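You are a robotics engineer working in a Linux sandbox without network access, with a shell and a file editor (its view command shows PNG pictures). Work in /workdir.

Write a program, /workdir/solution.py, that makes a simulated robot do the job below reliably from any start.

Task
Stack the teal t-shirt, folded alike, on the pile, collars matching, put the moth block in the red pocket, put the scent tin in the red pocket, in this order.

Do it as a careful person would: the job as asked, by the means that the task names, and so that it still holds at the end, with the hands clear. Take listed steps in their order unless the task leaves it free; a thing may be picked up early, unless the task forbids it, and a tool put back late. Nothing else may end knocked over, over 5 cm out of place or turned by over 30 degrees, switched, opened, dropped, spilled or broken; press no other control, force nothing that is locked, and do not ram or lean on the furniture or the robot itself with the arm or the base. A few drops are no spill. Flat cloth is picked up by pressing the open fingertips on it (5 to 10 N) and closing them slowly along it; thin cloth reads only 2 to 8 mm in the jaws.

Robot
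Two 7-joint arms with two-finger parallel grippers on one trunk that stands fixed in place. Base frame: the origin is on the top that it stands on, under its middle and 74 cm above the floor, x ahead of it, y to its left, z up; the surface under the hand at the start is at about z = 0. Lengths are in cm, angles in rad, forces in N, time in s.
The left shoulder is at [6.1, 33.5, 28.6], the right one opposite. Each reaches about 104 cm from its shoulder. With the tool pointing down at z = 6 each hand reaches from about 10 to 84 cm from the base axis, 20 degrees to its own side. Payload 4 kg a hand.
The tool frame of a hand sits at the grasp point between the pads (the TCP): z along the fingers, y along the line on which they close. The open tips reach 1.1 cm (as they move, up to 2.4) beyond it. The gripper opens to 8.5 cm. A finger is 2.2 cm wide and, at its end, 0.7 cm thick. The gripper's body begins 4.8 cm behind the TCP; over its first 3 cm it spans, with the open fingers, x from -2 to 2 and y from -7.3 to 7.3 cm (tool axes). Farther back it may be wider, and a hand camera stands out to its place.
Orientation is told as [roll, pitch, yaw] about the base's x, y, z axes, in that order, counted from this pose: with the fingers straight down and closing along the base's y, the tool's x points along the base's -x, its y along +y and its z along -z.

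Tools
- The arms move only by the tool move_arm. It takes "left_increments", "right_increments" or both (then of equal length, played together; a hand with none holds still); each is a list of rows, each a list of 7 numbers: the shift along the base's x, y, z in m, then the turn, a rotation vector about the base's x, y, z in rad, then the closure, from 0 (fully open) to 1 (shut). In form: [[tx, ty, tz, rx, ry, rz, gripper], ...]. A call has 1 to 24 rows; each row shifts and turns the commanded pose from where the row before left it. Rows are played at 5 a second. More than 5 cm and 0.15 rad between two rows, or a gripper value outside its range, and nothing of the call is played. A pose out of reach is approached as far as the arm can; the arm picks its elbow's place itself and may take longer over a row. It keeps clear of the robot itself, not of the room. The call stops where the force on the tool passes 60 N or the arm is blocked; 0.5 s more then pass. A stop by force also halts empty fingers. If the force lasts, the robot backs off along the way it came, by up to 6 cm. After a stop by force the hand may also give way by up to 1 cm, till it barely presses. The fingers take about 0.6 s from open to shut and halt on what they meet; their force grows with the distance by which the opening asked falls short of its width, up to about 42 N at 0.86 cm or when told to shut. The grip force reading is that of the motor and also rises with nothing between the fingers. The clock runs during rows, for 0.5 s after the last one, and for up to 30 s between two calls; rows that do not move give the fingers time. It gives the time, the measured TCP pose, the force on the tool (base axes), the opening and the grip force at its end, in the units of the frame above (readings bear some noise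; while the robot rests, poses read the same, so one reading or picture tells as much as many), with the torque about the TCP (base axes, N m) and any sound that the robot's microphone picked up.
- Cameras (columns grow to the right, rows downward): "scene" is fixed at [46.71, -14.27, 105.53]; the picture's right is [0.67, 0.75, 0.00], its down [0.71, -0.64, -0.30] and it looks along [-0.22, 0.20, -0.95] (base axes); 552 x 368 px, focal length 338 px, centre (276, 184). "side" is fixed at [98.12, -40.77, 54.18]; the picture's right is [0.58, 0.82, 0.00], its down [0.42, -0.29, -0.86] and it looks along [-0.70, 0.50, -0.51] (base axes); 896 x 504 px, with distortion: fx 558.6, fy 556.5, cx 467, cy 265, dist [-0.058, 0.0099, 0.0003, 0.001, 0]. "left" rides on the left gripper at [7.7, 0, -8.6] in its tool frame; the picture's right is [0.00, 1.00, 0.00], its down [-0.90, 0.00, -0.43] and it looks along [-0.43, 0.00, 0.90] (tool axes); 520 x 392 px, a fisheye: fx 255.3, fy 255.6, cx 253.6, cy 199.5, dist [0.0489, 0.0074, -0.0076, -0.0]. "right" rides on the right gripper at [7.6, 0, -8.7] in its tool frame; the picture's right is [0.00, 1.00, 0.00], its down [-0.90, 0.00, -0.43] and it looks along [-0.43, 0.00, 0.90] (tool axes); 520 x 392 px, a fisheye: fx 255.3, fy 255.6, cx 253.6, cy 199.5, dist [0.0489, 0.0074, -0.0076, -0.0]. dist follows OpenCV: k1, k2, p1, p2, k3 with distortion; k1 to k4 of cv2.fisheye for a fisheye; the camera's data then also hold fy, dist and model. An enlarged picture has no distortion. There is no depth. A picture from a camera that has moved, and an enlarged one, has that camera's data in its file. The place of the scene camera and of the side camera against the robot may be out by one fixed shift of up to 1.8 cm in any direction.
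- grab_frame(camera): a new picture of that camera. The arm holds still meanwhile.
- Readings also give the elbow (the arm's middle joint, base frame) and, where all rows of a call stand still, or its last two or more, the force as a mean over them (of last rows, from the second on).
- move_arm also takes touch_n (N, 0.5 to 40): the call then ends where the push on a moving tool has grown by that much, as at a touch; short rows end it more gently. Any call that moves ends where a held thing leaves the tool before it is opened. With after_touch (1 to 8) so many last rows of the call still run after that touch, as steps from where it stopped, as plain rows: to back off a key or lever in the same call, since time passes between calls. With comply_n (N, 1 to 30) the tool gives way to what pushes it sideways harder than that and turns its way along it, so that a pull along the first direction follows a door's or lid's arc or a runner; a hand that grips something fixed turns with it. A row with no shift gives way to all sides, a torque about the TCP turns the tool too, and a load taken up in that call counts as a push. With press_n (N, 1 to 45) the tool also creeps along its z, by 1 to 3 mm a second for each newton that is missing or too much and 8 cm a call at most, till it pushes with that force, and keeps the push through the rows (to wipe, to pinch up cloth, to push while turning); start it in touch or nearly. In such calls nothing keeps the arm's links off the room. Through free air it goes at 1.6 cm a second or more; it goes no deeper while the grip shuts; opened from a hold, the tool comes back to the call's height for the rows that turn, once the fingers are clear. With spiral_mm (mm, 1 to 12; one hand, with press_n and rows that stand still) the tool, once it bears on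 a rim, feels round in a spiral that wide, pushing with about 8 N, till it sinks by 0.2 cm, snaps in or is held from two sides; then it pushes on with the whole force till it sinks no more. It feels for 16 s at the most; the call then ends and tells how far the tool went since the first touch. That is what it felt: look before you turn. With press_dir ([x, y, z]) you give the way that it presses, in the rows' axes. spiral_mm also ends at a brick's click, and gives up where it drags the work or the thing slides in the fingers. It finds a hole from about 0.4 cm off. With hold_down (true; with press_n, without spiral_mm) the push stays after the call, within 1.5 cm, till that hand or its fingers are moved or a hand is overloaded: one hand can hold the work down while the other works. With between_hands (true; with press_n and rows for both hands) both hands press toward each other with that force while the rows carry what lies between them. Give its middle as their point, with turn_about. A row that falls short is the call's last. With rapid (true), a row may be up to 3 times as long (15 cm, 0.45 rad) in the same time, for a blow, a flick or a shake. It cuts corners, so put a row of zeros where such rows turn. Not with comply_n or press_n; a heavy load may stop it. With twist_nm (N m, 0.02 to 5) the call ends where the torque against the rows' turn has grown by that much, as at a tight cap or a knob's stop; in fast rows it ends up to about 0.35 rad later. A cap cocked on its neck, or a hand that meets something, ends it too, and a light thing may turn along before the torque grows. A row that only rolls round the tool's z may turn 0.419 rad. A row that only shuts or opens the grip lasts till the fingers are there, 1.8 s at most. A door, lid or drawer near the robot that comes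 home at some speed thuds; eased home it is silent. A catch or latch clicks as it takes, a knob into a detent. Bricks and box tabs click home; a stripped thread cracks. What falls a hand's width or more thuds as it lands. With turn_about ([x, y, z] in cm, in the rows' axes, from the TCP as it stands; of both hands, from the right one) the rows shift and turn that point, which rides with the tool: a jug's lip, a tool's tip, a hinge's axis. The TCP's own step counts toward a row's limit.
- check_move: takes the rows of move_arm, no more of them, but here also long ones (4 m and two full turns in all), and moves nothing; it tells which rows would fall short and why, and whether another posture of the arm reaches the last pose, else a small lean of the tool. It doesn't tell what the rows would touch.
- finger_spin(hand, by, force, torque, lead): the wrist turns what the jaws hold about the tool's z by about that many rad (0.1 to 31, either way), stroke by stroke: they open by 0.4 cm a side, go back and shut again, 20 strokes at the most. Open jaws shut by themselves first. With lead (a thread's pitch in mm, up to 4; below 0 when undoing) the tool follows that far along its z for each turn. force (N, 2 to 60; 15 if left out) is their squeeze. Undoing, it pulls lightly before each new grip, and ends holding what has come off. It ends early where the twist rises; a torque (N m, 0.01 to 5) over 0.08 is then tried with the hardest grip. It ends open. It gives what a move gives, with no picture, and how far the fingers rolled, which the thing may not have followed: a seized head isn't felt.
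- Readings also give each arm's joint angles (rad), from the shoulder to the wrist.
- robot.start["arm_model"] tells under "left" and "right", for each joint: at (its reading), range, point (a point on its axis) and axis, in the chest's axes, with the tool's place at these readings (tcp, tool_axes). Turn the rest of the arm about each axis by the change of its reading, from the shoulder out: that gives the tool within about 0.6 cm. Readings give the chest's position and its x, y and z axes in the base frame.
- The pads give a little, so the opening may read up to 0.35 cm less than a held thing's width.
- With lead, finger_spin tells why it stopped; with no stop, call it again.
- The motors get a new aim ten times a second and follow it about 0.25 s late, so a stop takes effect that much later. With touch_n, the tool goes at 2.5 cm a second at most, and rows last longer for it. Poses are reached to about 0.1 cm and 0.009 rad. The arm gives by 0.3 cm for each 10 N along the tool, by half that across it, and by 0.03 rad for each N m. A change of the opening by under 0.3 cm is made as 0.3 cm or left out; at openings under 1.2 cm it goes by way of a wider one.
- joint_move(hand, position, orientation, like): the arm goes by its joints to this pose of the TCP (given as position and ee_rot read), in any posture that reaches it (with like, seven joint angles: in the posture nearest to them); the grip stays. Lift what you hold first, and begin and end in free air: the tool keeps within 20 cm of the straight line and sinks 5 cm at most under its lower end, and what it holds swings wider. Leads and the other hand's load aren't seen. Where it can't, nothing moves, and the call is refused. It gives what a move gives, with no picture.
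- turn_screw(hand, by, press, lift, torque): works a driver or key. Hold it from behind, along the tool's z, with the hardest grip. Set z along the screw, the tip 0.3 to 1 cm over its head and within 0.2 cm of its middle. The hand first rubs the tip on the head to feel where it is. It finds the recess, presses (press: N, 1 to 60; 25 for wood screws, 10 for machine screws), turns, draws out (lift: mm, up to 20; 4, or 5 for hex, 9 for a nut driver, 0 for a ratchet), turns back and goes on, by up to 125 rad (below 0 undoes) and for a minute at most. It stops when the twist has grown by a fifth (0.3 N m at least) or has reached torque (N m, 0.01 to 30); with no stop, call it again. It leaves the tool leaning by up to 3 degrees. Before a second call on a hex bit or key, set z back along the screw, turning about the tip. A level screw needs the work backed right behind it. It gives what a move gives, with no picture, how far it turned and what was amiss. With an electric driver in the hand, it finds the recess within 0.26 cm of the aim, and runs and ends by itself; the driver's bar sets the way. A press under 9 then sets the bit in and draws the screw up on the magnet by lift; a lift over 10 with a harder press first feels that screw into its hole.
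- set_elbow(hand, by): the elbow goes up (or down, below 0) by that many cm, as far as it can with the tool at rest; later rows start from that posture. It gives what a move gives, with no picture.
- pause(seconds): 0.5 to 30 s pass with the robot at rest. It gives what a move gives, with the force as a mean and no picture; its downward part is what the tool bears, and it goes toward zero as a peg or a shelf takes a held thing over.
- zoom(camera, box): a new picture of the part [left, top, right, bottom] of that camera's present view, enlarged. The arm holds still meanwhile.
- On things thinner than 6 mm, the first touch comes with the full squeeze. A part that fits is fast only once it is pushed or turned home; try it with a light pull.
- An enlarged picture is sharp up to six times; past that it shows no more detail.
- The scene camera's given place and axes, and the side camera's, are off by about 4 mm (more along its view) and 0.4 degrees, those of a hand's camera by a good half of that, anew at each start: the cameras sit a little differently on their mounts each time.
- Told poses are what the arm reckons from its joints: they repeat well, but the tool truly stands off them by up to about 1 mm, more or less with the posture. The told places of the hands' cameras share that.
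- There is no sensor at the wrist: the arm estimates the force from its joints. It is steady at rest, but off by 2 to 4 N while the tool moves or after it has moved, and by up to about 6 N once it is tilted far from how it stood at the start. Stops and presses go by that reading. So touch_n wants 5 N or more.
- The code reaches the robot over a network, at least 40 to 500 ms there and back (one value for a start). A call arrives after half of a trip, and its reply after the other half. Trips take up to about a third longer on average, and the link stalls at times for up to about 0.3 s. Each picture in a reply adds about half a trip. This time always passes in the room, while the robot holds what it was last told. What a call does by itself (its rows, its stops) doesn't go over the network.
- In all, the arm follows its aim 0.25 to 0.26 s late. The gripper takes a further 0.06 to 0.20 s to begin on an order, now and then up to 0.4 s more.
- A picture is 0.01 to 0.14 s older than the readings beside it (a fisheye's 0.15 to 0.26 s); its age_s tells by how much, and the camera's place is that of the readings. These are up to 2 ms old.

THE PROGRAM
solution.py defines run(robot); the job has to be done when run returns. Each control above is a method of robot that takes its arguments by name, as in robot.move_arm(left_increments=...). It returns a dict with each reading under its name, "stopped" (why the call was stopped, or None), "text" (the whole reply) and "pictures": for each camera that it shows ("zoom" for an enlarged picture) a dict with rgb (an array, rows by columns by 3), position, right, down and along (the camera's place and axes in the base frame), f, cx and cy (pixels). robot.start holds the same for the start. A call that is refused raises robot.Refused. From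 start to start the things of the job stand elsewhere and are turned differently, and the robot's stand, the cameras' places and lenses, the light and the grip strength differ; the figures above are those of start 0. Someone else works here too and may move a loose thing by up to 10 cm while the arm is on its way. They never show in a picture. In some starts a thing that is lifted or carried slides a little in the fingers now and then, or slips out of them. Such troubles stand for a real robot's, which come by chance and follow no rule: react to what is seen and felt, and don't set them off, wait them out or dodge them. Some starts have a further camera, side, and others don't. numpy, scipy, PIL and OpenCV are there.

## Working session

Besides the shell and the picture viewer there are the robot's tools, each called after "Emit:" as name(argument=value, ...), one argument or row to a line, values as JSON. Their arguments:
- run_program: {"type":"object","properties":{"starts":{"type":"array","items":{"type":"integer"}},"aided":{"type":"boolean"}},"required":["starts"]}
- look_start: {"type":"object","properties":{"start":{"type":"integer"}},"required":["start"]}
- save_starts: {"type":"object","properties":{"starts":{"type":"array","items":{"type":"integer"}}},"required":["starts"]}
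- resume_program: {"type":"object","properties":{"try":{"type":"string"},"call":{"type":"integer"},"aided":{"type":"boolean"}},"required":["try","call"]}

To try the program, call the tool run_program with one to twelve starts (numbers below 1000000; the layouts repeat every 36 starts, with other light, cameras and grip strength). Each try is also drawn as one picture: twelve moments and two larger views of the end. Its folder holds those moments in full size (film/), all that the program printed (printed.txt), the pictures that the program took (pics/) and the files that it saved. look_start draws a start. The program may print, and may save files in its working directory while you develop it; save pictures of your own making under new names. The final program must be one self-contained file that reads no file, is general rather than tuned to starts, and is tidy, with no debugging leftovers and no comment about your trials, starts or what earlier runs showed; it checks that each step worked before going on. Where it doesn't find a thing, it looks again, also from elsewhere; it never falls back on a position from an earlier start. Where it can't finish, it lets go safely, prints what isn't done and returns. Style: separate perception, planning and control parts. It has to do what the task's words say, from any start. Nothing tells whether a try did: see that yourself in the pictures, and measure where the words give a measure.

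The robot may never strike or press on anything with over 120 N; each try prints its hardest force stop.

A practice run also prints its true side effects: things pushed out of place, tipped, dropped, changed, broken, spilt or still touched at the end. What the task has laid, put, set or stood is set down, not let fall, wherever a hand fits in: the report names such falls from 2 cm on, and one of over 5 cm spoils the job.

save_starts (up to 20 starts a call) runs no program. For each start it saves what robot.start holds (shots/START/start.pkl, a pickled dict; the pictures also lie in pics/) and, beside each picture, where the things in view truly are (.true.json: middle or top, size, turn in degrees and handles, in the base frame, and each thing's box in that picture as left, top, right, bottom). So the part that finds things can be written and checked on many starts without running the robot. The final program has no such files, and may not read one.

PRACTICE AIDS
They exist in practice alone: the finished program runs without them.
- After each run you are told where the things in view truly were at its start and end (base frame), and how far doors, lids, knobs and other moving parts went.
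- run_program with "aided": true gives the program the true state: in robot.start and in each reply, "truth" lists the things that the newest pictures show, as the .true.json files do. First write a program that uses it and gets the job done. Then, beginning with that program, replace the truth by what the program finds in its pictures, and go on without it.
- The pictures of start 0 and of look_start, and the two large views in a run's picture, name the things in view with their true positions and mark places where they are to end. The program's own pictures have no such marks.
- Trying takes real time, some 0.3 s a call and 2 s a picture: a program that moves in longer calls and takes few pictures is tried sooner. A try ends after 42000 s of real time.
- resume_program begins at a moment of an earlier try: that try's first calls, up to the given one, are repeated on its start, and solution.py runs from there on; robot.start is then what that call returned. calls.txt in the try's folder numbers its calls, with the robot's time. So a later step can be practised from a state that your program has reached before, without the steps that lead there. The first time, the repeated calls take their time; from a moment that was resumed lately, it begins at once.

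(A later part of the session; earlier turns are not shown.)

```bash
cd /workdir; ls; wc -l src/*.py; cat src/0_head.py src/1_perception.py
```

```text
dev
montage.py
pics
runs
shots
solution.py
src
start0
tmp
   90 src/0_head.py
  257 src/1_perception.py
  321 src/2_planning.py
  120 src/3_control.py
  264 src/4_job.py
 1052 total
"""Fold the teal t-shirt onto the pile, then put the moth block and the scent tin in the red pocket.

The shirt is shaken out by its cuffs, laid face down by its hem, folded in at both sides, and
then lowered by its shoulders onto the pile so that it doubles over with the collar on top.
Lengths are in cm and angles in rad, in the robot's base frame.
"""
from dataclasses import dataclass, field, replace

import cv2
import numpy as np
from scipy.optimize import least_squares
from scipy.spatial.transform import Rotation

HANDS = ('left', 'right')
SIDE = {'left': 1, 'right': -1}
SHOULDER = {'left': np.array([6.0, 33.5, 28.6]), 'right': np.array([6.0, -33.5, 28.6])}
UPPER_ARM, FOREARM, WRIST_TO_TIP, TCP_TO_TIP = 42.1, 31.4, 33.35, 2.4
ARM_RADIUS, FULL_GAP = 4.6, 8.5

SHIRT_LENGTH = 43.5
PILE_TOP = 4.8
POCKET_SIZE, POCKET_RIM, POCKET_FLOOR = (26.8, 6.8), 3.6, 0.6
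DISH_SIZE, DISH_FLOOR = (19.0, 8.5), 0.4


class Trouble(Exception):
    """A step did not go as planned."""


def unit(direction):
    return np.stack([np.cos(direction), np.sin(direction)], -1)


def angle(vector):
    return np.arctan2(vector[..., 1], vector[..., 0])


def wrap(turn, period=2 * np.pi):
    return (turn + period / 2) % period - period / 2


def perp(vector):
    return np.stack([-vector[..., 1], vector[..., 0]], -1)


def norm(vector):
    return np.linalg.norm(vector, axis=-1)


@dataclass
class Frame:
    """A place on the table with a direction: `along` it, and `across` to its left."""
    origin: np.ndarray
    yaw: float
    length: float = 0.0
    width: float = 0.0

    @property
    def along(self):
        return unit(self.yaw)

    @property
    def across(self):
        return perp(self.along)

    def at(self, along, across=0.0):
        return self.origin + along * self.along + across * self.across

    def local(self, points):
        offset = points - self.origin
        return np.stack([offset @ self.along, offset @ self.across], -1)

    def distance(self, points):
        """How far points lie outside the rectangle centred on the origin (negative inside)."""
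        over = np.abs(self.local(points)) - [self.length / 2, self.width / 2]
        return norm(np.maximum(over, 0)) + np.minimum(over.max(-1), 0)


@dataclass(frozen=True)
class Item:
    name: str
    colour: str
    length: float
    width: float
    height: float
    is_round: bool


BLOCK = Item('moth block', 'brick', 5.0, 3.0, 2.2, False)
TIN = Item('scent tin', 'purple', 3.6, 3.6, 2.4, True)


# ----------------------------------------------------------------------------- perception

MAP_CORNER, MAP_SIZE, MAP_SCALE = np.array([-5.0, -85.0]), (95, 165), 5

COLOURS = {
    'teal': lambda r, g, b: (g - r > 0.2 * (g + r) + 0.015) & (b < 1.45 * g),
    'yellow': lambda r, g, b: (g > 0.74 * r) & (r > g) & (b < 0.5 * g) & (g > 0.45),
    'orange': lambda r, g, b: (g > 0.52 * r) & (g < 0.72 * r) & (b < 0.48 * r) & (r > 0.55),
    'red': lambda r, g, b: (g < 0.56 * r) & (np.abs(g - b) < 0.15 * r) & (r > 0.2),
    'brick': lambda r, g, b: (b * r > g * (g + 0.12 * r)) & (g > 0.42 * r) & (g < 0.84 * r) & (b < g) & (r > 0.2),
    'purple': lambda r, g, b: (b > 1.25 * g) & (r > 1.08 * g) & (b > 0.85 * r) & (b > 0.2),
    'table': lambda r, g, b: (r < 1.2 * b) & (r > 0.6 * b) & (np.abs(2 * g - r - b) < 0.2 * g) & (g > 0.45),
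    'dark': lambda r, g, b: (np.maximum(g, b) < 0.36) & (np.abs(g - r) < 0.05),
}


def cell_points(cells):
    return MAP_CORNER + np.asarray(cells, float) / MAP_SCALE


def point_cells(points):
    cells = np.rint((points - MAP_CORNER) * MAP_SCALE).astype(int)
    return tuple(np.clip(cells, 0, np.array(MAP_SIZE) * MAP_SCALE - 1).T)


def morph(mask, operation, size):
    disc = cv2.getStructuringElement(cv2.MORPH_ELLIPSE, (int(size * MAP_SCALE) | 1,) * 2)
    return cv2.morphologyEx(mask.astype(np.uint8), operation, disc) > 0


def outlines(mask, least_area):
    """The outlines of a map's patches as points on the table, largest first."""
    found = cv2.findContours(mask.astype(np.uint8), cv2.RETR_EXTERNAL, cv2.CHAIN_APPROX_NONE)[0]
    found = sorted(found, key=cv2.contourArea, reverse=True)
    return [cell_points(c[:, 0, ::-1]) for c in found if cv2.contourArea(c) > least_area * MAP_SCALE ** 2]


def area(outline):
    return cv2.contourArea(outline.astype(np.float32))


def bounding_frame(outline, near_yaw=None):
    """The smallest rectangle round an outline, pointing along its length or nearest to `near_yaw`."""
    centre, (first, second), degrees = cv2.minAreaRect(outline.astype(np.float32))
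    yaw = np.radians(degrees)
    if near_yaw is None:
        yaw = wrap(yaw if first > second else yaw + np.pi / 2, np.pi)
    else:
        yaw = near_yaw + wrap(yaw - near_yaw, np.pi / 2)
    return Frame(np.array(centre), yaw, np.ptp(outline @ unit(yaw)), np.ptp(outline @ perp(unit(yaw))))


class View:
    """A picture of a hand's fisheye camera, with its colours balanced so that the table is white."""

    def __init__(self, picture):
        self.origin = np.array(picture['position'], float)
        self.axes = np.array([picture[key] for key in ('right', 'down', 'along')], float)
        self.focal = np.array([picture['f'], picture['fy']])
        self.centre = np.array([picture['cx'], picture['cy']]) - 0.5
        self.lens = np.array([1.0, *picture['dist']])[::-1]
        rgb = np.asarray(picture['rgb'], np.float32)
        samples = rgb.reshape(-1, 3)[::7]
        high = samples.max(1)
        pale = samples[(samples.min(1) > 0.68 * high) & (high > 110)]
        white = np.median(pale, 0) if len(pale) > 200 else np.full(3, 200, np.float32)
        self.rgb = cv2.GaussianBlur(rgb / white, (3, 3), 0.6)
        self.maps = {}

    def pixels(self, points):
        local = (points - self.origin) @ self.axes.T
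        radius = norm(local[..., :2]) + 1e-9
        off_axis = np.arctan2(radius, local[..., 2])
        bent = np.where(off_axis < 1.12, off_axis * np.polyval(self.lens, off_axis ** 2), 100.0)
        return self.centre + self.focal * local[..., :2] * (bent / radius)[..., None]

    def onto(self, points, z):
        """Where points in space seem to lie on the level plane at height z."""
        rays = points - self.origin
        return self.origin[:2] + rays[..., :2] * ((z - self.origin[2]) / rays[..., 2:])

    def map(self, z):
        """The picture redrawn as seen from straight above, true for things at height z."""
        if z not in self.maps:
            cells = np.moveaxis(np.indices(np.array(MAP_SIZE) * MAP_SCALE), 0, -1)
            points = np.dstack([cell_points(cells), np.full(cells.shape[:2], z)])
            where = self.pixels(points).astype(np.float32)
            self.maps[z] = cv2.remap(self.rgb, where[..., 0], where[..., 1], cv2.INTER_LINEAR)
        return self.maps[z]

    def mask(self, colour, z):
        return COLOURS[colour](*np.moveaxis(self.map(z), -1, 0))

    def hidden(self, z):
        """What lies outside the picture or behind a gripper."""
        return morph(morph(self.mask('dark', z), cv2.MORPH_OPEN, 1.5), cv2.MORPH_DILATE, 1.0)

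    def sees_whole(self, outline, z):
        return self.hidden(z)[point_cells(outline)].sum() < 5


def find_table_edge(view, axis):
    """Where the table ends ahead (axis 0) or to the left (axis 1), as far as this view shows."""
    top = morph(view.mask('table', 0.0) | view.mask('teal', 0.0), cv2.MORPH_CLOSE, 1.5)
    outline = outlines(morph(top, cv2.MORPH_OPEN, 3.0), 100)[0]
    sideways = outline[:, 1 - axis] - view.origin[1 - axis]
    bands = [outline[np.abs(sideways - offset) < 1, axis] for offset in range(-16, 17, 4)]
    return float(np.median([band.max() for band in bands if len(band)]))


def find_pile(view):
    """The top shirt of the pile, pointing from its collar, at the robot's end, to its fold."""
    z = PILE_TOP - 0.6
    red, _, blue = np.moveaxis(view.map(z), -1, 0)
    orange = view.mask('orange', z)
    core = morph(orange, cv2.MORPH_OPEN, 6.0)
    if not core.any():
        return None
    paleness = blue / (red + 1e-6)
    for limit in np.percentile(paleness[core], (40, 15, 3)) + 0.06:
        mask = morph(orange & (paleness < limit), cv2.MORPH_CLOSE, 0.6)
        body = morph(morph(mask, cv2.MORPH_OPEN, 5.0), cv2.MORPH_DILATE, 2.5)
        for outline in outlines(morph(mask & body, cv2.MORPH_OPEN, 1.0), 200):
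            pile = bounding_frame(outline)
            if 19 < pile.length < 25 and 15 < pile.width < 21 and area(outline) > 0.8 * pile.length * pile.width:
                return pile
    return None


def find_pocket(view):
    red = view.mask('red', POCKET_RIM)
    for outline in outlines(morph(red, cv2.MORPH_CLOSE, 7.0), 80):
        pocket = bounding_frame(outline)
        if abs(pocket.length - POCKET_SIZE[0]) < 3.5 and abs(pocket.width - POCKET_SIZE[1]) < 2.5:
            return pocket
    return None


def solid_points(item, place, floor):
    """Points whose hull is the item, standing at `place` on a surface at height `floor`."""
    if item.is_round:
        ring = place.origin + item.width / 2 * unit(np.linspace(0, 2 * np.pi, 24, endpoint=False))
    else:
        ring = np.array([place.at(a * item.length / 2, b * item.width / 2) for a in (-1, 1) for b in (-1, 1)])
    return np.vstack([np.c_[ring, np.full(len(ring), z)] for z in (floor, floor + item.height)])


def find_item(view, item, floor, allowed):
    """The item's place, found by fitting its solid shape to patches of its colour where `allowed`."""
    z = floor + item.height / 2
    directions = unit(np.linspace(0, 2 * np.pi, 24, endpoint=False))
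    mask = morph(morph(view.mask(item.colour, z), cv2.MORPH_OPEN, 0.6), cv2.MORPH_CLOSE, 1.0)
    best, least_error = None, 0.3
    for outline in outlines(mask, 0.5 * item.length * item.width):
        rough = bounding_frame(outline)
        if rough.length > 2.5 * item.length or not allowed(rough.origin) or not view.sees_whole(outline, z):
            continue
        extents = (outline @ directions.T).max(0)

        def misfit(guess):
            shape = view.onto(solid_points(item, Frame(guess[:2], guess[2]), floor), z)
            return (shape @ directions.T).max(0) + guess[3] - extents

        for turn in (0.0, np.pi / 2):
            fit = least_squares(misfit, [*rough.origin, rough.yaw + turn, 0.0],
                                bounds=([-np.inf] * 3 + [-0.4], [np.inf] * 3 + [0.3]))
            error = np.sqrt(np.mean(fit.fun ** 2))
            if error < least_error:
                best, least_error = Frame(fit.x[:2], fit.x[2], item.length, item.width), error
    return best


def shirt_mask(view, z):
    return morph(view.mask('teal', z), cv2.MORPH_OPEN, 0.5)


def find_shirt(view, z):
    """The teal shirt's outline, with its yellow print counted in."""
    teal = shirt_mask(view, z)
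    found = outlines(teal | (view.mask('yellow', z) & morph(teal, cv2.MORPH_DILATE, 3.0)), 80)
    return found[0] if found else None


def print_area(view, outline, z):
    """How much of the print on the shirt's front shows, in square cm."""
    inside = np.zeros(view.map(z).shape[:2], np.uint8)
    cv2.fillPoly(inside, [np.stack(point_cells(outline)[::-1], -1).astype(np.int32)], 1)
    return (view.mask('yellow', z) & (inside > 0)).sum() / MAP_SCALE ** 2


def find_cuffs(outline):
    """The two corners of the heap that lie farthest apart, right one first, each pointing inward."""
    spans = norm(outline[:, None] - outline[None])
    corners = []
    for index in np.unravel_index(spans.argmax(), spans.shape):
        inward = outline[spans[index] < 3.0].mean(0) - outline[index]
        corners.append(Frame(outline[index], angle(inward)))
    return sorted(corners, key=lambda corner: corner.origin.sum())


def fit_edge(points):
    """Offset, slope and scatter of a nearly level run of points (position, height)."""
    slope, offset = np.polyfit(points[:, 0], points[:, 1], 1)
    misses = np.abs(points[:, 1] - offset - slope * points[:, 0])
    kept = points[misses <= np.percentile(misses, 80)]
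    slope, offset = np.polyfit(kept[:, 0], kept[:, 1], 1)
    return offset, slope, misses.std()


def side_edges(outline, frame, first, last):
    """The left and right edges of the outline between two stations along a frame."""
    local = frame.local(outline)
    stations = np.arange(first, last, 0.5)
    cuts = [(station, local[np.abs(local[:, 0] - station) < 0.3, 1]) for station in stations]
    cuts = [(station, cut.max(), cut.min()) for station, cut in cuts if len(cut)]
    return np.array(cuts).reshape(-1, 3)


def find_hem(outline, near_yaw, depth):
    """The straight end of a lying shirt whose sides run straight for `depth`, pointing to its collar."""
    hem = Frame(outline.mean(0), near_yaw)
    for _ in range(3):
        local = hem.local(outline)
        edges = side_edges(outline, hem, local[:, 0].min() + 4, local[:, 0].min() + depth)
        if len(edges) < 10:
            return None
        offset, slope, _ = fit_edge(np.c_[edges[:, 0], edges[:, 1:].mean(1)])
        hem = Frame(hem.at(0, offset), hem.yaw + np.arctan(slope), width=np.median(edges[:, 1] - edges[:, 2]))
    local = hem.local(outline)
    end = local[(local[:, 0] < local[:, 0].min() + 5) & (np.abs(local[:, 1]) < hem.width / 2 - 2.5)]
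    if len(end) < 20 or np.ptp(end[:, 1]) < hem.width - 7:
        return None
    offset, slope, scatter = fit_edge(end[:, ::-1])
    if abs(slope) > 0.25 or scatter > 0.7:
        return None
    return Frame(hem.at(offset), hem.yaw, local[:, 0].max() - offset, hem.width)


def extreme_point(outline, direction):
    return outline[np.argmax(outline @ unit(direction))]


def corner_of(outline, frame, end, side):
    """The corner at the frame's back (end -1) or front (end 1), on its left (side 1) or right."""
    return extreme_point(outline, frame.yaw + side * (np.pi / 2 - end * 0.65))


def still_there(view, outline, point, z):
    """Whether the cloth round a point still lies as its outline says."""
    offsets = np.stack(np.meshgrid(*[np.arange(-3, 3.1, 0.5)] * 2), -1).reshape(-1, 2)
    probes = point + offsets[norm(offsets) <= 3]
    depth = np.array([cv2.pointPolygonTest(outline.astype(np.float32), tuple(p.tolist()), True) for p in probes])
    cells = point_cells(probes)
    telling = (np.abs(depth) > 0.9) & ~view.hidden(z)[cells]
    return not telling.any() or np.mean((shirt_mask(view, z)[cells] != (depth > 0))[telling]) < 0.2
```

```bash
cd /workdir; cat src/2_planning.py
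```

```text
# ------------------------------------------------------------------------------- planning

LEANS = np.array(sorted(np.arange(-1.0, 1.4, 0.02), key=abs))
UPRIGHT = np.zeros(2)
SHIRT_SHAPE = ((0, 16), (21, 16), (23, 20.5), (31, 22), (36, 18), (SHIRT_LENGTH, 6))
SLEEVE_STATION = 28.0
MAST = Frame(np.array([2.0, 0.0]), 0.0, 4.2, 4.2)
TUNE = dict(cuff=(1.8, 2.4), sleeve='arm', slant=0.6, bite=3.0, tilt=0.6, release='draw', hem_bite=2.2, lead=0.0)


@dataclass
class Pose:
    """A hand: where its shut fingertips are, the heading of its camera side, the lean of its
    fingers (a level vector as long as the angle, pointing where the tips do) and its opening."""
    xy: np.ndarray
    z: float
    heading: float
    lean: np.ndarray = field(default_factory=lambda: UPRIGHT)
    gap: float = 0.0

    def but(self, **changes):
        return replace(self, **changes)

    def moved(self, shift=0.0, rise=0.0, **changes):
        return replace(self, xy=self.xy + shift, z=self.z + rise, **changes)

    def towards(self, other, share):
        return Pose(**{key: value + (getattr(other, key) - value) * share for key, value in vars(self).items()})

    @property
    def rotation(self):
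        return leaning(self.lean) * Rotation.from_euler('z', self.heading + np.pi)

    @property
    def tcp(self):
        return np.r_[self.xy, self.z] + TCP_TO_TIP * self.rotation.apply([0, 0, 1])


@dataclass
class Pinch:
    """An open hand on the cloth, and its slide while it shuts, which keeps one finger in place."""
    pose: Pose
    slide: np.ndarray


@dataclass
class Table:
    far: float
    left: float
    obstacles: list

    def room(self, points):
        """How far points are from obstacles; cloth may lie somewhat nearer to the table's edges."""
        edges = [self.far + 2 - points[..., 0], self.left + 2 - points[..., 1]]
        return np.min(edges + [obstacle.distance(points) for obstacle in self.obstacles], 0)


def leaning(lean):
    return Rotation.from_rotvec([lean[1], -lean[0], 0])


def bearing(hand, xy):
    return angle(xy - SHOULDER[hand][:2])


def within_reach(hand, xy, z, lean):
    """Whether the arm, with its elbow up, reaches these fingertip places with room to spare."""
    tilt = norm(lean)
    level = np.sinc(tilt / np.pi)[..., None] * lean
    out = xy - WRIST_TO_TIP * level - SHOULDER[hand][:2]
    up = z + WRIST_TO_TIP * np.cos(tilt) - SHOULDER[hand][2]
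    radius = norm(out) + 1e-6
    span = np.hypot(radius, up)
    bend = np.arccos(np.clip((span ** 2 + FOREARM ** 2 - UPPER_ARM ** 2) / (2 * span * FOREARM), -1, 1))
    pitch = np.arctan2(up, radius) - bend
    wrist = np.cos(pitch) * (out * level).sum(-1) / radius - np.sin(pitch) * np.cos(tilt)
    return (span > 25.5) & (span < 71.5) & (radius > 14) & (wrist > np.cos(1.9))


def least_lean(hand, xy, z, axis, base=UPRIGHT):
    """The smallest lean along `axis`, on top of `base`, that brings a place within reach."""
    fits = within_reach(hand, xy[..., None, :], z, base + LEANS[:, None] * axis[..., None, :])
    return np.where(fits.any(-1), LEANS[fits.argmax(-1)], np.inf)


def reaching(hand, pose, axis=None):
    """The pose with as much more lean as the arm needs: along `axis` if that serves, else outward."""
    for way in ([] if axis is None else [axis]) + [unit(bearing(hand, pose.xy))]:
        amount = least_lean(hand, pose.xy, pose.z, way, pose.lean)
        if np.isfinite(amount):
            return pose.but(lean=pose.lean + amount * way)
    raise Trouble(f'the {hand} hand cannot reach {np.round(pose.xy)}')


def look_pose(hand, xy, z):
    return reaching(hand, Pose(np.asarray(xy, float) - [5, 0], z, 0.0, np.array([0.12, 0]), FULL_GAP))


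def plan_pinch(hand, anchor, inward, gap, near_heading, lean=0.0):
    """A pinch with one finger on `anchor` and the other closing on it in the direction `inward`.

    The hand leans only about its closing line, so that both fingertips bear on the table."""
    heading = near_heading + wrap(inward + np.pi / 2 - near_heading, np.pi)
    heading = bearing(hand, anchor) + wrap(heading - bearing(hand, anchor))
    pose = Pose(anchor - unit(inward) * gap / 2, 0.5, heading, lean * unit(heading), gap)
    return Pinch(reaching(hand, pose, unit(heading)), unit(inward) * (gap / 2 - 0.25))


def plan_cuff_pinches(right, left):
    line = angle(left.origin - right.origin)
    pinches = {}
    for hand, corner, depth in (('right', right, TUNE['cuff'][0]), ('left', left, TUNE['cuff'][1])):
        point = corner.at(depth)
        heading = line - np.pi / 2 if within_reach(hand, point, 0.5, UPRIGHT) else bearing(hand, point)
        pinches[hand] = Pinch(reaching(hand, Pose(point, 0.5, heading, gap=4.0), unit(heading)), np.zeros(2))
    return pinches


def plan_hem_pinches(outline, hem):
    near_heading = hem.yaw - np.pi / 2 if hem.yaw > 0 else hem.yaw + np.pi / 2
    pinches = {}
    for hand, side in SIDE.items():
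        anchor = corner_of(outline, hem, -1, side) + TUNE['hem_bite'] * hem.along - 1.6 * side * hem.across
        pinches[hand] = plan_pinch(hand, anchor, hem.yaw, TUNE['hem_bite'] + 1.0, near_heading)
    return pinches


def plan_side_pinches(outline, shirt, side):
    """The right hand takes the hem's corner on this side of the shirt, the left hand the sleeve."""
    inward = shirt.yaw - side * np.pi / 2
    corner = corner_of(outline, shirt, -1, side) + 2.2 * shirt.along + 2.2 * unit(inward)
    sleeve = side_edges(outline, shirt, SLEEVE_STATION - 1, SLEEVE_STATION + 1.1)[:, 1 if side > 0 else 2]
    reach = np.abs(sleeve).mean()
    anchor, gap = (reach - 2.8, 4.0) if TUNE['sleeve'] == 'edge' else (min(reach - 3.0, 16.5), 4.0)
    return {'right': plan_pinch('right', corner, inward, 3.4, shirt.yaw),
            'left': plan_pinch('left', shirt.at(SLEEVE_STATION, side * anchor), inward, gap, shirt.yaw)}


def plan_shoulder_pinches(outline, strip):
    pinches = {}
    for hand, side in SIDE.items():
        outward = strip.yaw + side * TUNE['slant']
        corner = corner_of(outline, strip, 1, side)
        anchor = corner - TUNE['bite'] * unit(outward) - side * strip.across * max(0, 1.6 - TUNE['bite'] * np.sin(TUNE['slant']))
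        pinches[hand] = plan_pinch(hand, anchor, outward + np.pi, TUNE['bite'] + 1.5, outward + side * np.pi / 2, -0.1)
    return pinches


def abreast(held, middle, facing, span, z, turn):
    """Both hands side by side, facing one way, each turned by `turn` from its pose in `held`."""
    return {hand: reaching(hand, Pose(middle + side * span / 2 * perp(unit(facing)), z, held[hand].heading + turn))
            for hand, side in SIDE.items()}


def stance(held):
    """The middle of two hands, the way that they face, and their span."""
    line = held['left'].xy - held['right'].xy
    return (held['left'].xy + held['right'].xy) / 2, angle(perp(-line)), norm(line)


def plan_shake_out(held, table):
    """Lift the shirt by its cuffs, stretch it and draw it leftward, so that its hem lies out flat."""
    middle, facing, _ = stance(held)
    x = min(table.far - 25, 46.0)
    y = next((y for y in range(-12, 20) if table.room(np.array([[x - 13, y + 8], [x + 4, y + 8]])).min() > 5), 0)
    turn = -np.pi / 2 - facing
    start = np.array([x, y], float)
    lift = [{hand: pose.but(z=10.0) for hand, pose in held.items()},
            abreast(held, (middle + start) / 2, facing + 0.3 * turn, 32, 34, 0.3 * turn),
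            abreast(held, start, -np.pi / 2, 42, 36, turn)]
    lay = [abreast(held, start + [0, 4], -np.pi / 2, 42, 29, turn),
           abreast(held, start + [0, 33], -np.pi / 2, 38, 3, turn)]
    right = lay[-1]['right']
    lay[-1]['right'] = reaching('right', right.but(lean=np.array([0, 0.35])))
    return lift, lay


def arm_line(hand, xy, z, lean):
    """Points along the arm, from its shoulder to the hand, with the elbow up."""
    tilt = norm(lean)
    tip = np.c_[xy, np.full(len(xy), z)]
    wrist = tip + WRIST_TO_TIP * np.c_[-np.sinc(tilt / np.pi)[:, None] * lean, np.cos(tilt)]
    span = norm(wrist - SHOULDER[hand])[:, None]
    out = (wrist - SHOULDER[hand]) / span
    up = np.array([0, 0, 1]) - out[:, 2:] * out
    part = (span ** 2 + UPPER_ARM ** 2 - FOREARM ** 2) / (2 * span)
    elbow = SHOULDER[hand] + part * out + np.sqrt(np.maximum(UPPER_ARM ** 2 - part ** 2, 0)) * up / norm(up)[:, None]
    joints = [np.broadcast_to(SHOULDER[hand], tip.shape), elbow, wrist, (wrist + tip) / 2]
    return np.stack([a + (b - a) * share for a, b in zip(joints, joints[1:]) for share in np.linspace(0, 1, 7)], 1)


def strain(grips):
    """How awkward it is for both hands to be at their places at once, each leaning along its axis."""
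    cost, lines = 0.0, {}
    for hand, (xy, axis) in grips.items():
        lean = np.clip(least_lean(hand, xy, 0.5, axis), -1.5, 1.5)
        cost += lean ** 2
        lines[hand] = arm_line(hand, xy, 3.0, lean[:, None] * axis)
    between = norm(lines['left'][:, :, None] - lines['right'][:, None]).min((1, 2)) - 2 * ARM_RADIUS
    mast = np.min([MAST.distance(line[..., :2]).min(1) for line in lines.values()], 0) - ARM_RADIUS
    return cost + 0.02 * np.maximum(5 - np.minimum(between, mast), 0) ** 2


def choose_folding_site(table):
    """Where the hem's middle is to lie, and the shirt's direction: in the clear and in easy reach."""
    grid = np.meshgrid(np.arange(16, 38.0), np.arange(-8, 28.0), np.arange(0, 0.75, 0.1))
    x, y, yaw = (values.ravel() for values in grid)
    sites = Frame(np.c_[x, y], yaw)
    room = np.min([table.room(sites.at(a, share * np.interp(a, *zip(*SHIRT_SHAPE))))
                   for a in np.linspace(0, SHIRT_LENGTH, 12) for share in np.linspace(-1, 1, 7)], 0)
    clear = room > min(3.0, room.max() - 1.0)
    sites, room = Frame(sites.origin[clear], yaw[clear]), room[clear]
    cost = np.maximum(3.5 - room, 0) ** 2 - 0.002 * np.minimum(room, 6)
    cost += 0.1 * (sites.yaw - 0.3) ** 2 + 1e-4 * (sites.origin[:, 1] - 2) ** 2
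    hem = {hand: sites.at(-1, side * 14.5) for hand, side in SIDE.items()}
    cost += 0.3 * strain({hand: (xy, unit(bearing(hand, xy))) for hand, xy in hem.items()})
    for side in SIDE.values():
        cost += strain({'right': (sites.at(2, side * 15), sites.along),
                        'left': (sites.at(SLEEVE_STATION, side * 19.5), sites.along)})
    cost += strain({hand: (sites.at(40.5, side * 8.5), perp(unit(sites.yaw + side * TUNE['slant'])))
                    for hand, side in SIDE.items()})
    best = cost.argmin()
    return Frame(sites.origin[best], sites.yaw[best])


def plan_lay_flat(held, site):
    """Lift the shirt by its hem, turn it to the site and draw it back, so that it trails out flat."""
    middle, facing, span = stance(held)
    turn = wrap(site.yaw - facing)
    above = (middle + 12 * unit(facing)) * 0.6 + site.at(46) * 0.4
    lift = [abreast(held, middle + 8 * unit(facing), facing, span, 18, 0),
            abreast(held, above, facing + turn / 2, span + 0.5, 44, turn / 2),
            abreast(held, site.at(48), site.yaw, span + 1, 45, turn)]
    lay = [abreast(held, site.at(station), site.yaw, span + stretch, z, turn)
           for station, z, stretch in ((44, 38, 1), (26, 20, 1), (6, 3, 0.5), (2, 1, 0))]
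    return lift, lay


def plan_side_fold(held, shirt, side, half_width):
    """Arcs that turn one side of the shirt over, so that its fold lies `half_width` from the middle."""
    slack = {'right': 1.4, 'left': 2.0}
    stops = []
    for phase in np.linspace(0, np.pi, 7)[1:]:
        stops.append({})
        for hand, pose in held.items():
            radius = side * shirt.local(pose.xy)[1] - half_width - slack[hand] / 2
            shift = -side * shirt.across * radius * (1 - np.cos(phase))
            rise = max(0.8 * radius, 2.5) * np.sin(phase) + 1.1 * phase / np.pi
            stops[-1][hand] = reaching(hand, pose.moved(shift, rise))
    return stops


def by_shoulders(held, middle, facing, z, bend):
    """Both hands at the shoulders of the folded strip, turned so that the cloth leaves them untwisted.

    `bend` goes from -1 (the strip lies behind them) by 0 (it hangs) to 1 (it lies ahead)."""
    span, slant = stance(held)[2] + 0.6, TUNE['slant']
    poses = {}
    for hand, side in SIDE.items():
        xy = middle + side * span / 2 * perp(unit(facing))
        heading = facing + side * (np.pi / 2 - bend * slant)
        hanging = max(slant, 0.25) * unit(facing - side * np.pi / 2)
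        ahead = min(facing - 0.95, bearing(hand, xy)) if hand == 'left' else facing + 0.95
        lying = TUNE['tilt'] * unit(ahead) if bend > 0 else held[hand].lean
        poses[hand] = reaching(hand, Pose(xy, z, heading, hanging + abs(bend) * (lying - hanging)))
    return poses


def plan_strip_lift(held, strip):
    middle, facing, _ = stance(held)
    hang = strip.local(middle)[0]
    return [by_shoulders(held, middle - back * unit(facing), facing, z, bend)
            for back, z, bend in ((2, 6, -0.7), (11, 20, -0.1), (20, hang + PILE_TOP + 3, 0))]


def plan_stacking(held, strip, pile):
    """Set the strip's hem on the pile's collar end, pay it out to the far edge and bring the collar back."""
    hang = strip.local(stance(held)[0])[0]
    size = pile.length + 1.1
    collar = -size / 2
    hem = collar + 2 * size - strip.length + 0.5 + TUNE['lead']
    fold = size / 2
    grip = collar + strip.length - hang
    turning = hang - (fold - hem) + 1.0
    stops = ((hem - 1, hang + 3, 0), (hem + 3, hang - 1.5, 0), (fold, turning, 0),
             (fold - 7, turning - 4.5, 0.3), (grip + 3, 5.5, 0.8), (grip, 2.0, 1))
    return [by_shoulders(held, pile.at(station), pile.yaw, PILE_TOP + z, bend) for station, z, bend in stops]


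def misfits(outline, pile):
    """By how much the shirt overhangs the pile at its collar end, far end, right and left side."""
    local = pile.local(outline)
    return np.array([-local[:, 0].min(), local[:, 0].max(), -local[:, 1].min(), local[:, 1].max()]) \
        - np.repeat([pile.length / 2 + 0.4, pile.width / 2 + 0.3], 2)


def plan_grasp(item, place, floor):
    """The right hand round an item, closing along its length and leaning as little as it can."""
    outward = bearing('right', place.origin)
    headings = outward + (np.array([0, 0.3, -0.3, 0.6, -0.6]) if item.is_round
                          else wrap(place.yaw + np.array([1, -1]) * np.pi / 2 - outward))
    leans = least_lean('right', np.tile(place.origin, (len(headings), 1)), 1.0, unit(headings))
    best = np.argmin(np.abs(leans) + 0.05 * np.abs(headings - outward))
    if not np.isfinite(leans[best]):
        raise Trouble(f'the {item.name} is out of reach')
    z = floor + 0.3 + 1.1 * abs(np.sin(leans[best]))
    return Pose(place.origin, z, headings[best], leans[best] * unit(headings[best]), item.length + 2.0)


def plan_delivery(held, floor, pocket, pile, station):
    """The way from a grasp to just over the pocket, entering by its near end, and the pose to let go in."""
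    away = pocket.across * -np.sign(pocket.local(pile.origin)[1])
    lean = held.lean @ unit(held.heading)
    heading = angle(away if lean < 0.05 else -away)
    down = Pose(pocket.at(station), held.z - floor + POCKET_FLOOR, heading, lean * unit(heading), held.gap)
    low, high = held.but(z=held.z + 2.5), down.moved(rise=POCKET_RIM + 1.0)
    gate = high.but(xy=pocket.at(-pocket.length / 2 - 6))
    way = [low.towards(gate, share).but(z=high.z) for share in np.linspace(0.25, 1, 4)]
    return [reaching('right', pose) for pose in [low, *way, high]], down
```

```bash
cd /workdir; cat src/3_control.py
```

```text
# -------------------------------------------------------------------------------- control

class Arms:
    """Moves the two hands through poses and reads what they feel and see."""

    def __init__(self, robot):
        self.robot = robot
        self.reading = robot.start
        self.gap = {hand: self.width(hand) for hand in HANDS}

    def width(self, hand):
        return self.reading[f'{hand}_grip_width']

    def pose(self, hand):
        rotation = Rotation.from_euler('xyz', self.reading[f'{hand}_ee_rot'])
        fingers = rotation.apply([0, 0, -1])
        lean = fingers[:2] / np.sinc(np.arccos(np.clip(-fingers[2], -1, 1)) / np.pi)
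        tip = np.array(self.reading[f'{hand}_position']) + TCP_TO_TIP * fingers
        heading = angle((leaning(lean).inv() * rotation).apply([-1, 0, 0]))
        by_wrist = bearing(hand, tip[:2]) - SIDE[hand] * self.reading[f'{hand}_joint angles'][6]
        return Pose(tip[:2], tip[2], by_wrist + wrap(heading - by_wrist), lean, self.gap[hand])

    def poses(self):
        return {hand: self.pose(hand) for hand in HANDS}

    def look(self, hand):
        return View(self.robot.grab_frame(camera=hand)['pictures'][hand])

    def swing(self, hand, pose):
        """Takes an empty hand through free air to a pose, with its elbow up."""
        out = bearing(hand, pose.xy - WRIST_TO_TIP * pose.lean)
        posture = [-SIDE[hand] * out, 0.4, 0, 1.6, 0, 0.9, -SIDE[hand] * (pose.heading - out)]
        try:
            self.reading = self.robot.joint_move(hand=hand, position=pose.tcp.tolist(),
                                                 orientation=pose.rotation.as_euler('xyz').tolist(),
                                                 like=[float(joint) for joint in posture])
        except self.robot.Refused:
            self.follow({hand: pose})

    @staticmethod
    def rows_between(start, goal, step, count):
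        """Equally many rows for each hand, at least `count` and none longer than `step`."""
        while True:
            rows = {}
            for hand in start:
                path = [start[hand].towards(goal[hand], share) for share in np.linspace(0, 1, count + 1)]
                rows[hand] = np.array([[*(b.tcp - a.tcp) / 100, *(b.rotation * a.rotation.inv()).as_rotvec(),
                                        np.clip(1 - b.gap / FULL_GAP, 0, 1)] for a, b in zip(path, path[1:])])
            every = np.vstack(list(rows.values()))
            turning = max(abs(goal[hand].heading - start[hand].heading) for hand in start) / count
            excess = max(norm(every[:, :3]).max() * 100 / step, norm(every[:, 3:6]).max() / 0.148, turning)
            if excess <= 1:
                return rows
            count = max(count + 1, int(count * excess))

    def follow(self, *stops, step=4.9, counts=(), **options):
        """Moves one or both hands through stops; `counts` are the least rows for the first legs."""
        now = {hand: self.pose(hand) for hand in stops[0]}
        rows = {hand: [] for hand in now}
        for index, stop in enumerate(stops):
            leg = self.rows_between(now, stop, step, counts[index] if index < len(counts) else 1)
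            for hand in rows:
                rows[hand] += leg[hand].tolist()
            now = stop
        for first in range(0, len(next(iter(rows.values()))), 24):
            self.reading = self.robot.move_arm(
                **{f'{hand}_increments': rows[hand][first:first + 24] for hand in rows}, **options)
            self.gap.update({hand: pose.gap for hand, pose in now.items()})
            if self.reading['stopped']:
                if 'touch_n' not in options:
                    raise Trouble(f'a move was stopped: {self.reading["stopped"]}')
                return

    def miss(self, goals):
        """How far the hands are from where they should be."""
        return max(norm(self.pose(hand).tcp - goal.tcp) for hand, goal in goals.items())

    def rise(self, z):
        low = {hand: reaching(hand, pose.but(z=z)) for hand, pose in self.poses().items() if pose.z < z - 1}
        if low:
            self.follow(low)

    def pinch(self, pinches, surface):
        """Lowers the open fingertips onto the cloth and shuts them along it under a light push."""
        down = {hand: pinch.pose.but(z=surface + 0.7 + 1.1 * np.sin(norm(pinch.pose.lean)))
                for hand, pinch in pinches.items()}
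        self.follow(down)
        if self.miss(down) > 1.2:
            raise Trouble('the hands did not get to the cloth')
        now = self.poses()
        shut = {hand: now[hand].moved(pinch.slide, gap=0.0) for hand, pinch in pinches.items()}
        self.follow(now, shut, counts=(2, 5), press_n=7)
        self.check_cloth()
        return self.poses()

    def check_cloth(self):
        for hand in HANDS:
            if self.width(hand) < 0.08:
                raise Trouble(f'the {hand} hand holds no cloth')

    def carry(self, stops, **options):
        self.follow(*stops, **options)
        self.check_cloth()

    def unpinch(self, ways, sweep):
        """Opens both hands towards the cloth's free edge and strokes the pinched tuck flat that way."""
        now = self.poses()
        self.follow(*({hand: reaching(hand, now[hand].moved(way * shift, rise, gap=5.0)) for hand, way in ways.items()}
                      for shift, rise in ((2.3, 0), (2.3 + sweep, 0.3), (3.0 + sweep, 7))), counts=(3, 2))

    def let_go(self, surface):
        """Lowers whatever the hands still hold, opens them and lifts them clear."""
        for hand in HANDS:
            pose = self.pose(hand)
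            if pose.gap < self.width(hand) - 0.08 and pose.z > surface + 3:
                self.follow({hand: reaching(hand, pose.but(z=surface + 2))}, touch_n=10)
        self.follow({hand: pose.but(gap=max(self.width(hand) + 1.5, 5.0)) for hand, pose in self.poses().items()})
        self.rise(16)
```

```bash
cd /workdir; cat src/4_job.py
```

```text
# -------------------------------------------------------------------------------- the job

class Job:
    """Looks, decides what comes next, has it done, and looks again."""

    LOOKOUTS = ((31, -28), (50, -35), (28, -52), (24, -12), (48, -12), (50, -56))

    def __init__(self, robot):
        self.arms = Arms(robot)
        self.table = self.pile = self.pocket = None
        self.shirt_at = np.array([44.0, 32.0])
        self.flat = None
        self.places = {}

    def look_down(self, hand, xy, z=44.0):
        """A picture from above a place, with the other hand out of the way."""
        other = 'left' if hand == 'right' else 'right'
        rest = look_pose(other, (38, SIDE[other] * 36), 36.0)
        self.arms.rise(12)
        if self.arms.miss({other: rest}) > 12:
            self.arms.swing(other, rest)
        if self.arms.width(hand) < FULL_GAP - 0.5:
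            self.arms.follow({hand: self.arms.pose(hand).moved(rise=1.0, gap=FULL_GAP)})
        self.arms.swing(hand, look_pose(hand, xy, z))
        return self.arms.look(hand)

    # the scene

    def on_table(self, point):
        return point[0] < self.table.far and self.pile.distance(point) > 2 and self.pocket.distance(point) > 1

    def survey(self):
        views = []
        for lookout in self.LOOKOUTS:
            views.append(self.look_down('right', lookout))
            self.pocket = find_pocket(views[-1])
            self.pile = find_pile(views[-1])
            if self.pile and self.pocket:
                break
        else:
            raise Trouble('the pile and the red pocket were not found')
        views.append(self.look_down('right', self.pile.at(0, 4), 38.0))
        self.update_tray(views[-1])
        far = find_table_edge(views[-1], 0)
        view = self.look_down('left', self.shirt_at)
        self.table = Table(max(far, find_table_edge(view, 0)), find_table_edge(view, 1), [])
        outline = find_shirt(view, 0.3)
        if outline is not None:
            self.shirt_at = outline.mean(0)
        for item in (BLOCK, TIN):
            found = (find_item(view, item, DISH_FLOOR, self.on_table) for view in views)
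            self.places[item] = next((place for place in found if place), None) or self.locate(item)
        self.table.obstacles = self.obstacles()

    def update_tray(self, view):
        self.pocket = find_pocket(view) or self.pocket
        self.pile = find_pile(view) or self.pile
        if abs(self.pile.yaw - self.pocket.yaw) < 0.08:
            self.pile.yaw = self.pocket.yaw

    def obstacles(self):
        block, tin = (self.places[item].origin for item in (BLOCK, TIN))
        return [Frame((block + tin) / 2, angle(tin - block), *DISH_SIZE),
                replace(self.pocket, length=self.pocket.length + 1.5, width=self.pocket.width + 1.5),
                Frame(SHOULDER['left'][:2], 0.0, 11, 11), Frame(np.array([2.0, 0.0]), 0.0, 11, 10)]

    # the shirt

    def see_shirt(self):
        """A view from right above the shirt, and its outline."""
        for spot in (None, None, (44, 30), (40, 0), (30, 40), None):
            aim = self.shirt_at if spot is None else np.array(spot, float)
            view = self.look_down('left', aim)
            outline = find_shirt(view, 0.3)
            if outline is not None:
                self.shirt_at = (outline.min(0) + outline.max(0)) / 2
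                is_heap = np.ptp(outline, axis=0).max() < 32
                if view.sees_whole(outline, 0.3) and norm(self.shirt_at - aim) < (4 if is_heap else 12):
                    return view, outline
        raise Trouble('the teal t-shirt was not found')

    def take_cloth(self, pinches, outline, surface=0.0, hover=6.0):
        """Goes to both pinches, makes sure that the cloth has not been moved meanwhile, and takes it."""
        above = {hand: reaching(hand, pinch.pose.but(z=hover)) for hand, pinch in pinches.items()}
        for hand, pose in above.items():
            crossing = np.clip(-SIDE[hand] * pose.xy[1] - 12, 0, 14)
            above[hand] = pose, reaching(hand, pose.moved([0, SIDE[hand] * crossing], 8.0))
        for hand in HANDS:
            self.arms.swing(hand, above[hand][1])
        self.arms.follow({hand: above[hand][0] for hand in HANDS}, counts=(3,))
        for hand in HANDS:
            if not still_there(self.arms.look(hand), outline, pinches[hand].pose.xy, surface + 0.3):
                raise Trouble('the shirt has been moved')
        return self.arms.pinch(pinches, surface)

    def shake_out(self, outline):
        held = self.take_cloth(plan_cuff_pinches(*find_cuffs(outline)), outline, hover=10.0)
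        lift, lay = plan_shake_out(held, self.table)
        self.arms.carry(lift)
        self.arms.carry(lay)
        now = self.arms.poses()
        self.arms.follow({hand: pose.but(gap=7.0) for hand, pose in now.items()},
                         {hand: pose.moved([1.5 * SIDE[hand], 0], 7, gap=7.0) for hand, pose in now.items()})
        self.shirt_at = stance(now)[0] - [0, 11]
        self.flat = None

    def lay_flat(self, outline, hem):
        site = choose_folding_site(self.table)
        held = self.take_cloth(plan_hem_pinches(outline, hem), outline)
        lift, lay = plan_lay_flat(held, site)
        self.arms.carry(lift)
        self.arms.carry(lay)
        self.arms.unpinch({hand: -site.along for hand in HANDS}, 1.5)
        self.shirt_at = site.at(SHIRT_LENGTH / 2)
        self.flat = site

    def fold_side(self, outline, shirt, side, half_width):
        held = self.take_cloth(plan_side_pinches(outline, shirt, side), outline)
        self.arms.carry(plan_side_fold(held, shirt, side, half_width), step=3.5)
        self.arms.unpinch({hand: -side * shirt.across for hand in HANDS}, 2.0)

    def stack(self, outline, strip):
        held = self.take_cloth(plan_shoulder_pinches(outline, strip), outline, surface=0.4)
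        self.arms.carry(plan_strip_lift(held, strip), step=4.0)
        stops = plan_stacking(held, strip, self.pile)
        self.arms.carry([stops[0], stops[0]], step=4.0, counts=(1, 4))
        self.hook('hanging')
        self.arms.carry(stops[1:3], step=3.0)
        self.hook('turning')
        self.arms.carry(stops[3:], step=3.0)
        self.hook('laid')
        ways = {hand: -unit(self.pile.yaw - side * TUNE['slant']) for hand, side in SIDE.items()}
        if TUNE['release'] == 'sweep':
            self.arms.unpinch(ways, 2.5)
        else:
            now = self.arms.poses()
            self.arms.follow(*({hand: now[hand].moved(way * shift, rise, gap=2.2) for hand, way in ways.items()}
                               for shift, rise in ((0, 0.2), (0.5, 0.3), (4.5, 1.0), (6, 7))), counts=(1, 2, 2))

    def hook(self, name):
        pass

    def advance_shirt(self):
        """Does the step that the shirt's present shape calls for; true once it has been stacked."""
        view, outline = self.see_shirt()
        goal = self.pile.width + 0.3
        shirt = self.flat and find_hem(outline, self.flat.yaw, 21)
        if shirt and shirt.length > SHIRT_LENGTH - 4 and print_area(view, outline, 0.3) < 8:
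            if shirt.width > 29:
                self.flat = shirt
                self.fold_side(outline, shirt, -1, goal / 2)
                return False
            if shirt.width > goal + 3.5 and self.flat.width:
                body = replace(self.flat, origin=shirt.at(0, (shirt.width - self.flat.width) / 2))
                folded = shirt.width - self.flat.width / 2
                self.fold_side(outline, body, 1, goal / 2 + (goal / 2 - folded) / 2)
                return False
            strip = find_hem(outline, shirt.yaw, 36)
            if strip and abs(strip.width - goal) < 3.5:
                self.stack(outline, strip)
                return True
        for yaw in (1.6, 1.2, 0.8, 0.4, 0.0, -0.4, -0.8, -1.2, -1.6):
            hem = find_hem(outline, yaw, 13)
            if hem and 28 < hem.width < 35:
                self.lay_flat(outline, hem)
                return False
        self.shake_out(outline)
        return False

    def stack_shirt(self):
        for _ in range(9):
            try:
                if self.advance_shirt():
                    break
            except Trouble as trouble:
                print(f'Trying again: {trouble}.')
                self.arms.let_go(0.0)
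        else:
            raise Trouble('the t-shirt could not be folded')
        view = self.look_down('right', self.pile.origin, 34.0)
        outline = find_shirt(view, PILE_TOP + 1)
        if outline is None:
            raise Trouble('the t-shirt is not on the pile')
        print('misfits', misfits(outline, self.pile).round(1), 'print', print_area(view, outline, PILE_TOP + 1))
        self.hook('stacked')

    # the block and the tin

    def locate(self, item):
        known = self.places.get(item)
        for spot in ([] if known is None else [known.origin + [4, 0]]) + list(self.LOOKOUTS):
            place = find_item(self.look_down('right', spot, 36.0), item, DISH_FLOOR, self.on_table)
            if place:
                return place
        raise Trouble(f'the {item.name} was not found')

    def pick(self, item):
        """Hovers over the item till it is seen right under the hand, then takes it."""
        arms = self.arms
        for _ in range(4):
            grasp = plan_grasp(item, self.places[item], DISH_FLOOR)
            hover = reaching('right', grasp.moved(-9 * grasp.lean, 9.0))
            arms.swing('right', hover)
            place = find_item(arms.look('right'), item, DISH_FLOOR, self.on_table)
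            is_under = place and norm(place.origin - grasp.xy) < 2.5
            self.places[item] = place or self.locate(item)
            if is_under:
                break
        else:
            raise Trouble(f'the {item.name} does not keep its place')
        grasp = plan_grasp(item, place, DISH_FLOOR)
        arms.follow({'right': grasp.moved(-3.5 * grasp.lean, 3.5)})
        arms.follow({'right': grasp}, touch_n=10)
        if arms.miss({'right': grasp}) > 0.6:
            raise Trouble(f'the fingers did not get round the {item.name}')
        arms.follow({'right': grasp.but(gap=item.length - 0.75)}, counts=(3,))
        self.check_held(item)
        return grasp.but(gap=item.length - 0.75)

    def check_held(self, item):
        if abs(self.arms.width('right') - item.length) > 0.5:
            raise Trouble(f'the {item.name} is not in the hand')

    def in_pocket(self, item):
        view = self.look_down('right', self.pocket.origin, 26.0)
        self.pocket = find_pocket(view) or self.pocket
        return find_item(view, item, POCKET_FLOOR, lambda point: self.pocket.distance(point) < 0) is not None

    def stow(self, item, station):
        arms = self.arms
        for _ in range(5):
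            if self.in_pocket(item):
                return
            try:
                way, down = plan_delivery(self.pick(item), DISH_FLOOR, self.pocket, self.pile, station)
                arms.follow(*({'right': pose} for pose in way), step=3.5)
                self.check_held(item)
                arms.follow({'right': down}, touch_n=9)
                if arms.miss({'right': down}) > 1.6:
                    raise Trouble(f'the {item.name} did not get into the pocket')
                opened = arms.pose('right').but(gap=item.length + 1.5)
                arms.follow({'right': opened}, {'right': opened.moved(-6 * opened.lean, 6.0)}, counts=(3,))
            except Trouble as trouble:
                print(f'Trying again: {trouble}.')
                arms.let_go(0.0)
        raise Trouble(f'the {item.name} was not seen in the pocket')


def run(robot):
    job = Job(robot)
    steps = [('finding the things', job.survey),
             ('stacking the teal t-shirt on the pile', job.stack_shirt),
             ('putting the moth block in the red pocket', lambda: job.stow(BLOCK, 3.0)),
             ('putting the scent tin in the red pocket', lambda: job.stow(TIN, -6.0))]
    for index, (_, step) in enumerate(steps):
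        try:
            step()
        except (Trouble, robot.Refused) as trouble:
            print(f'Stopped: {trouble}. Not done: {"; ".join(name for name, _ in steps[index:])}.')
            job.arms.let_go(0.0)
            return
    print('Done.')
```

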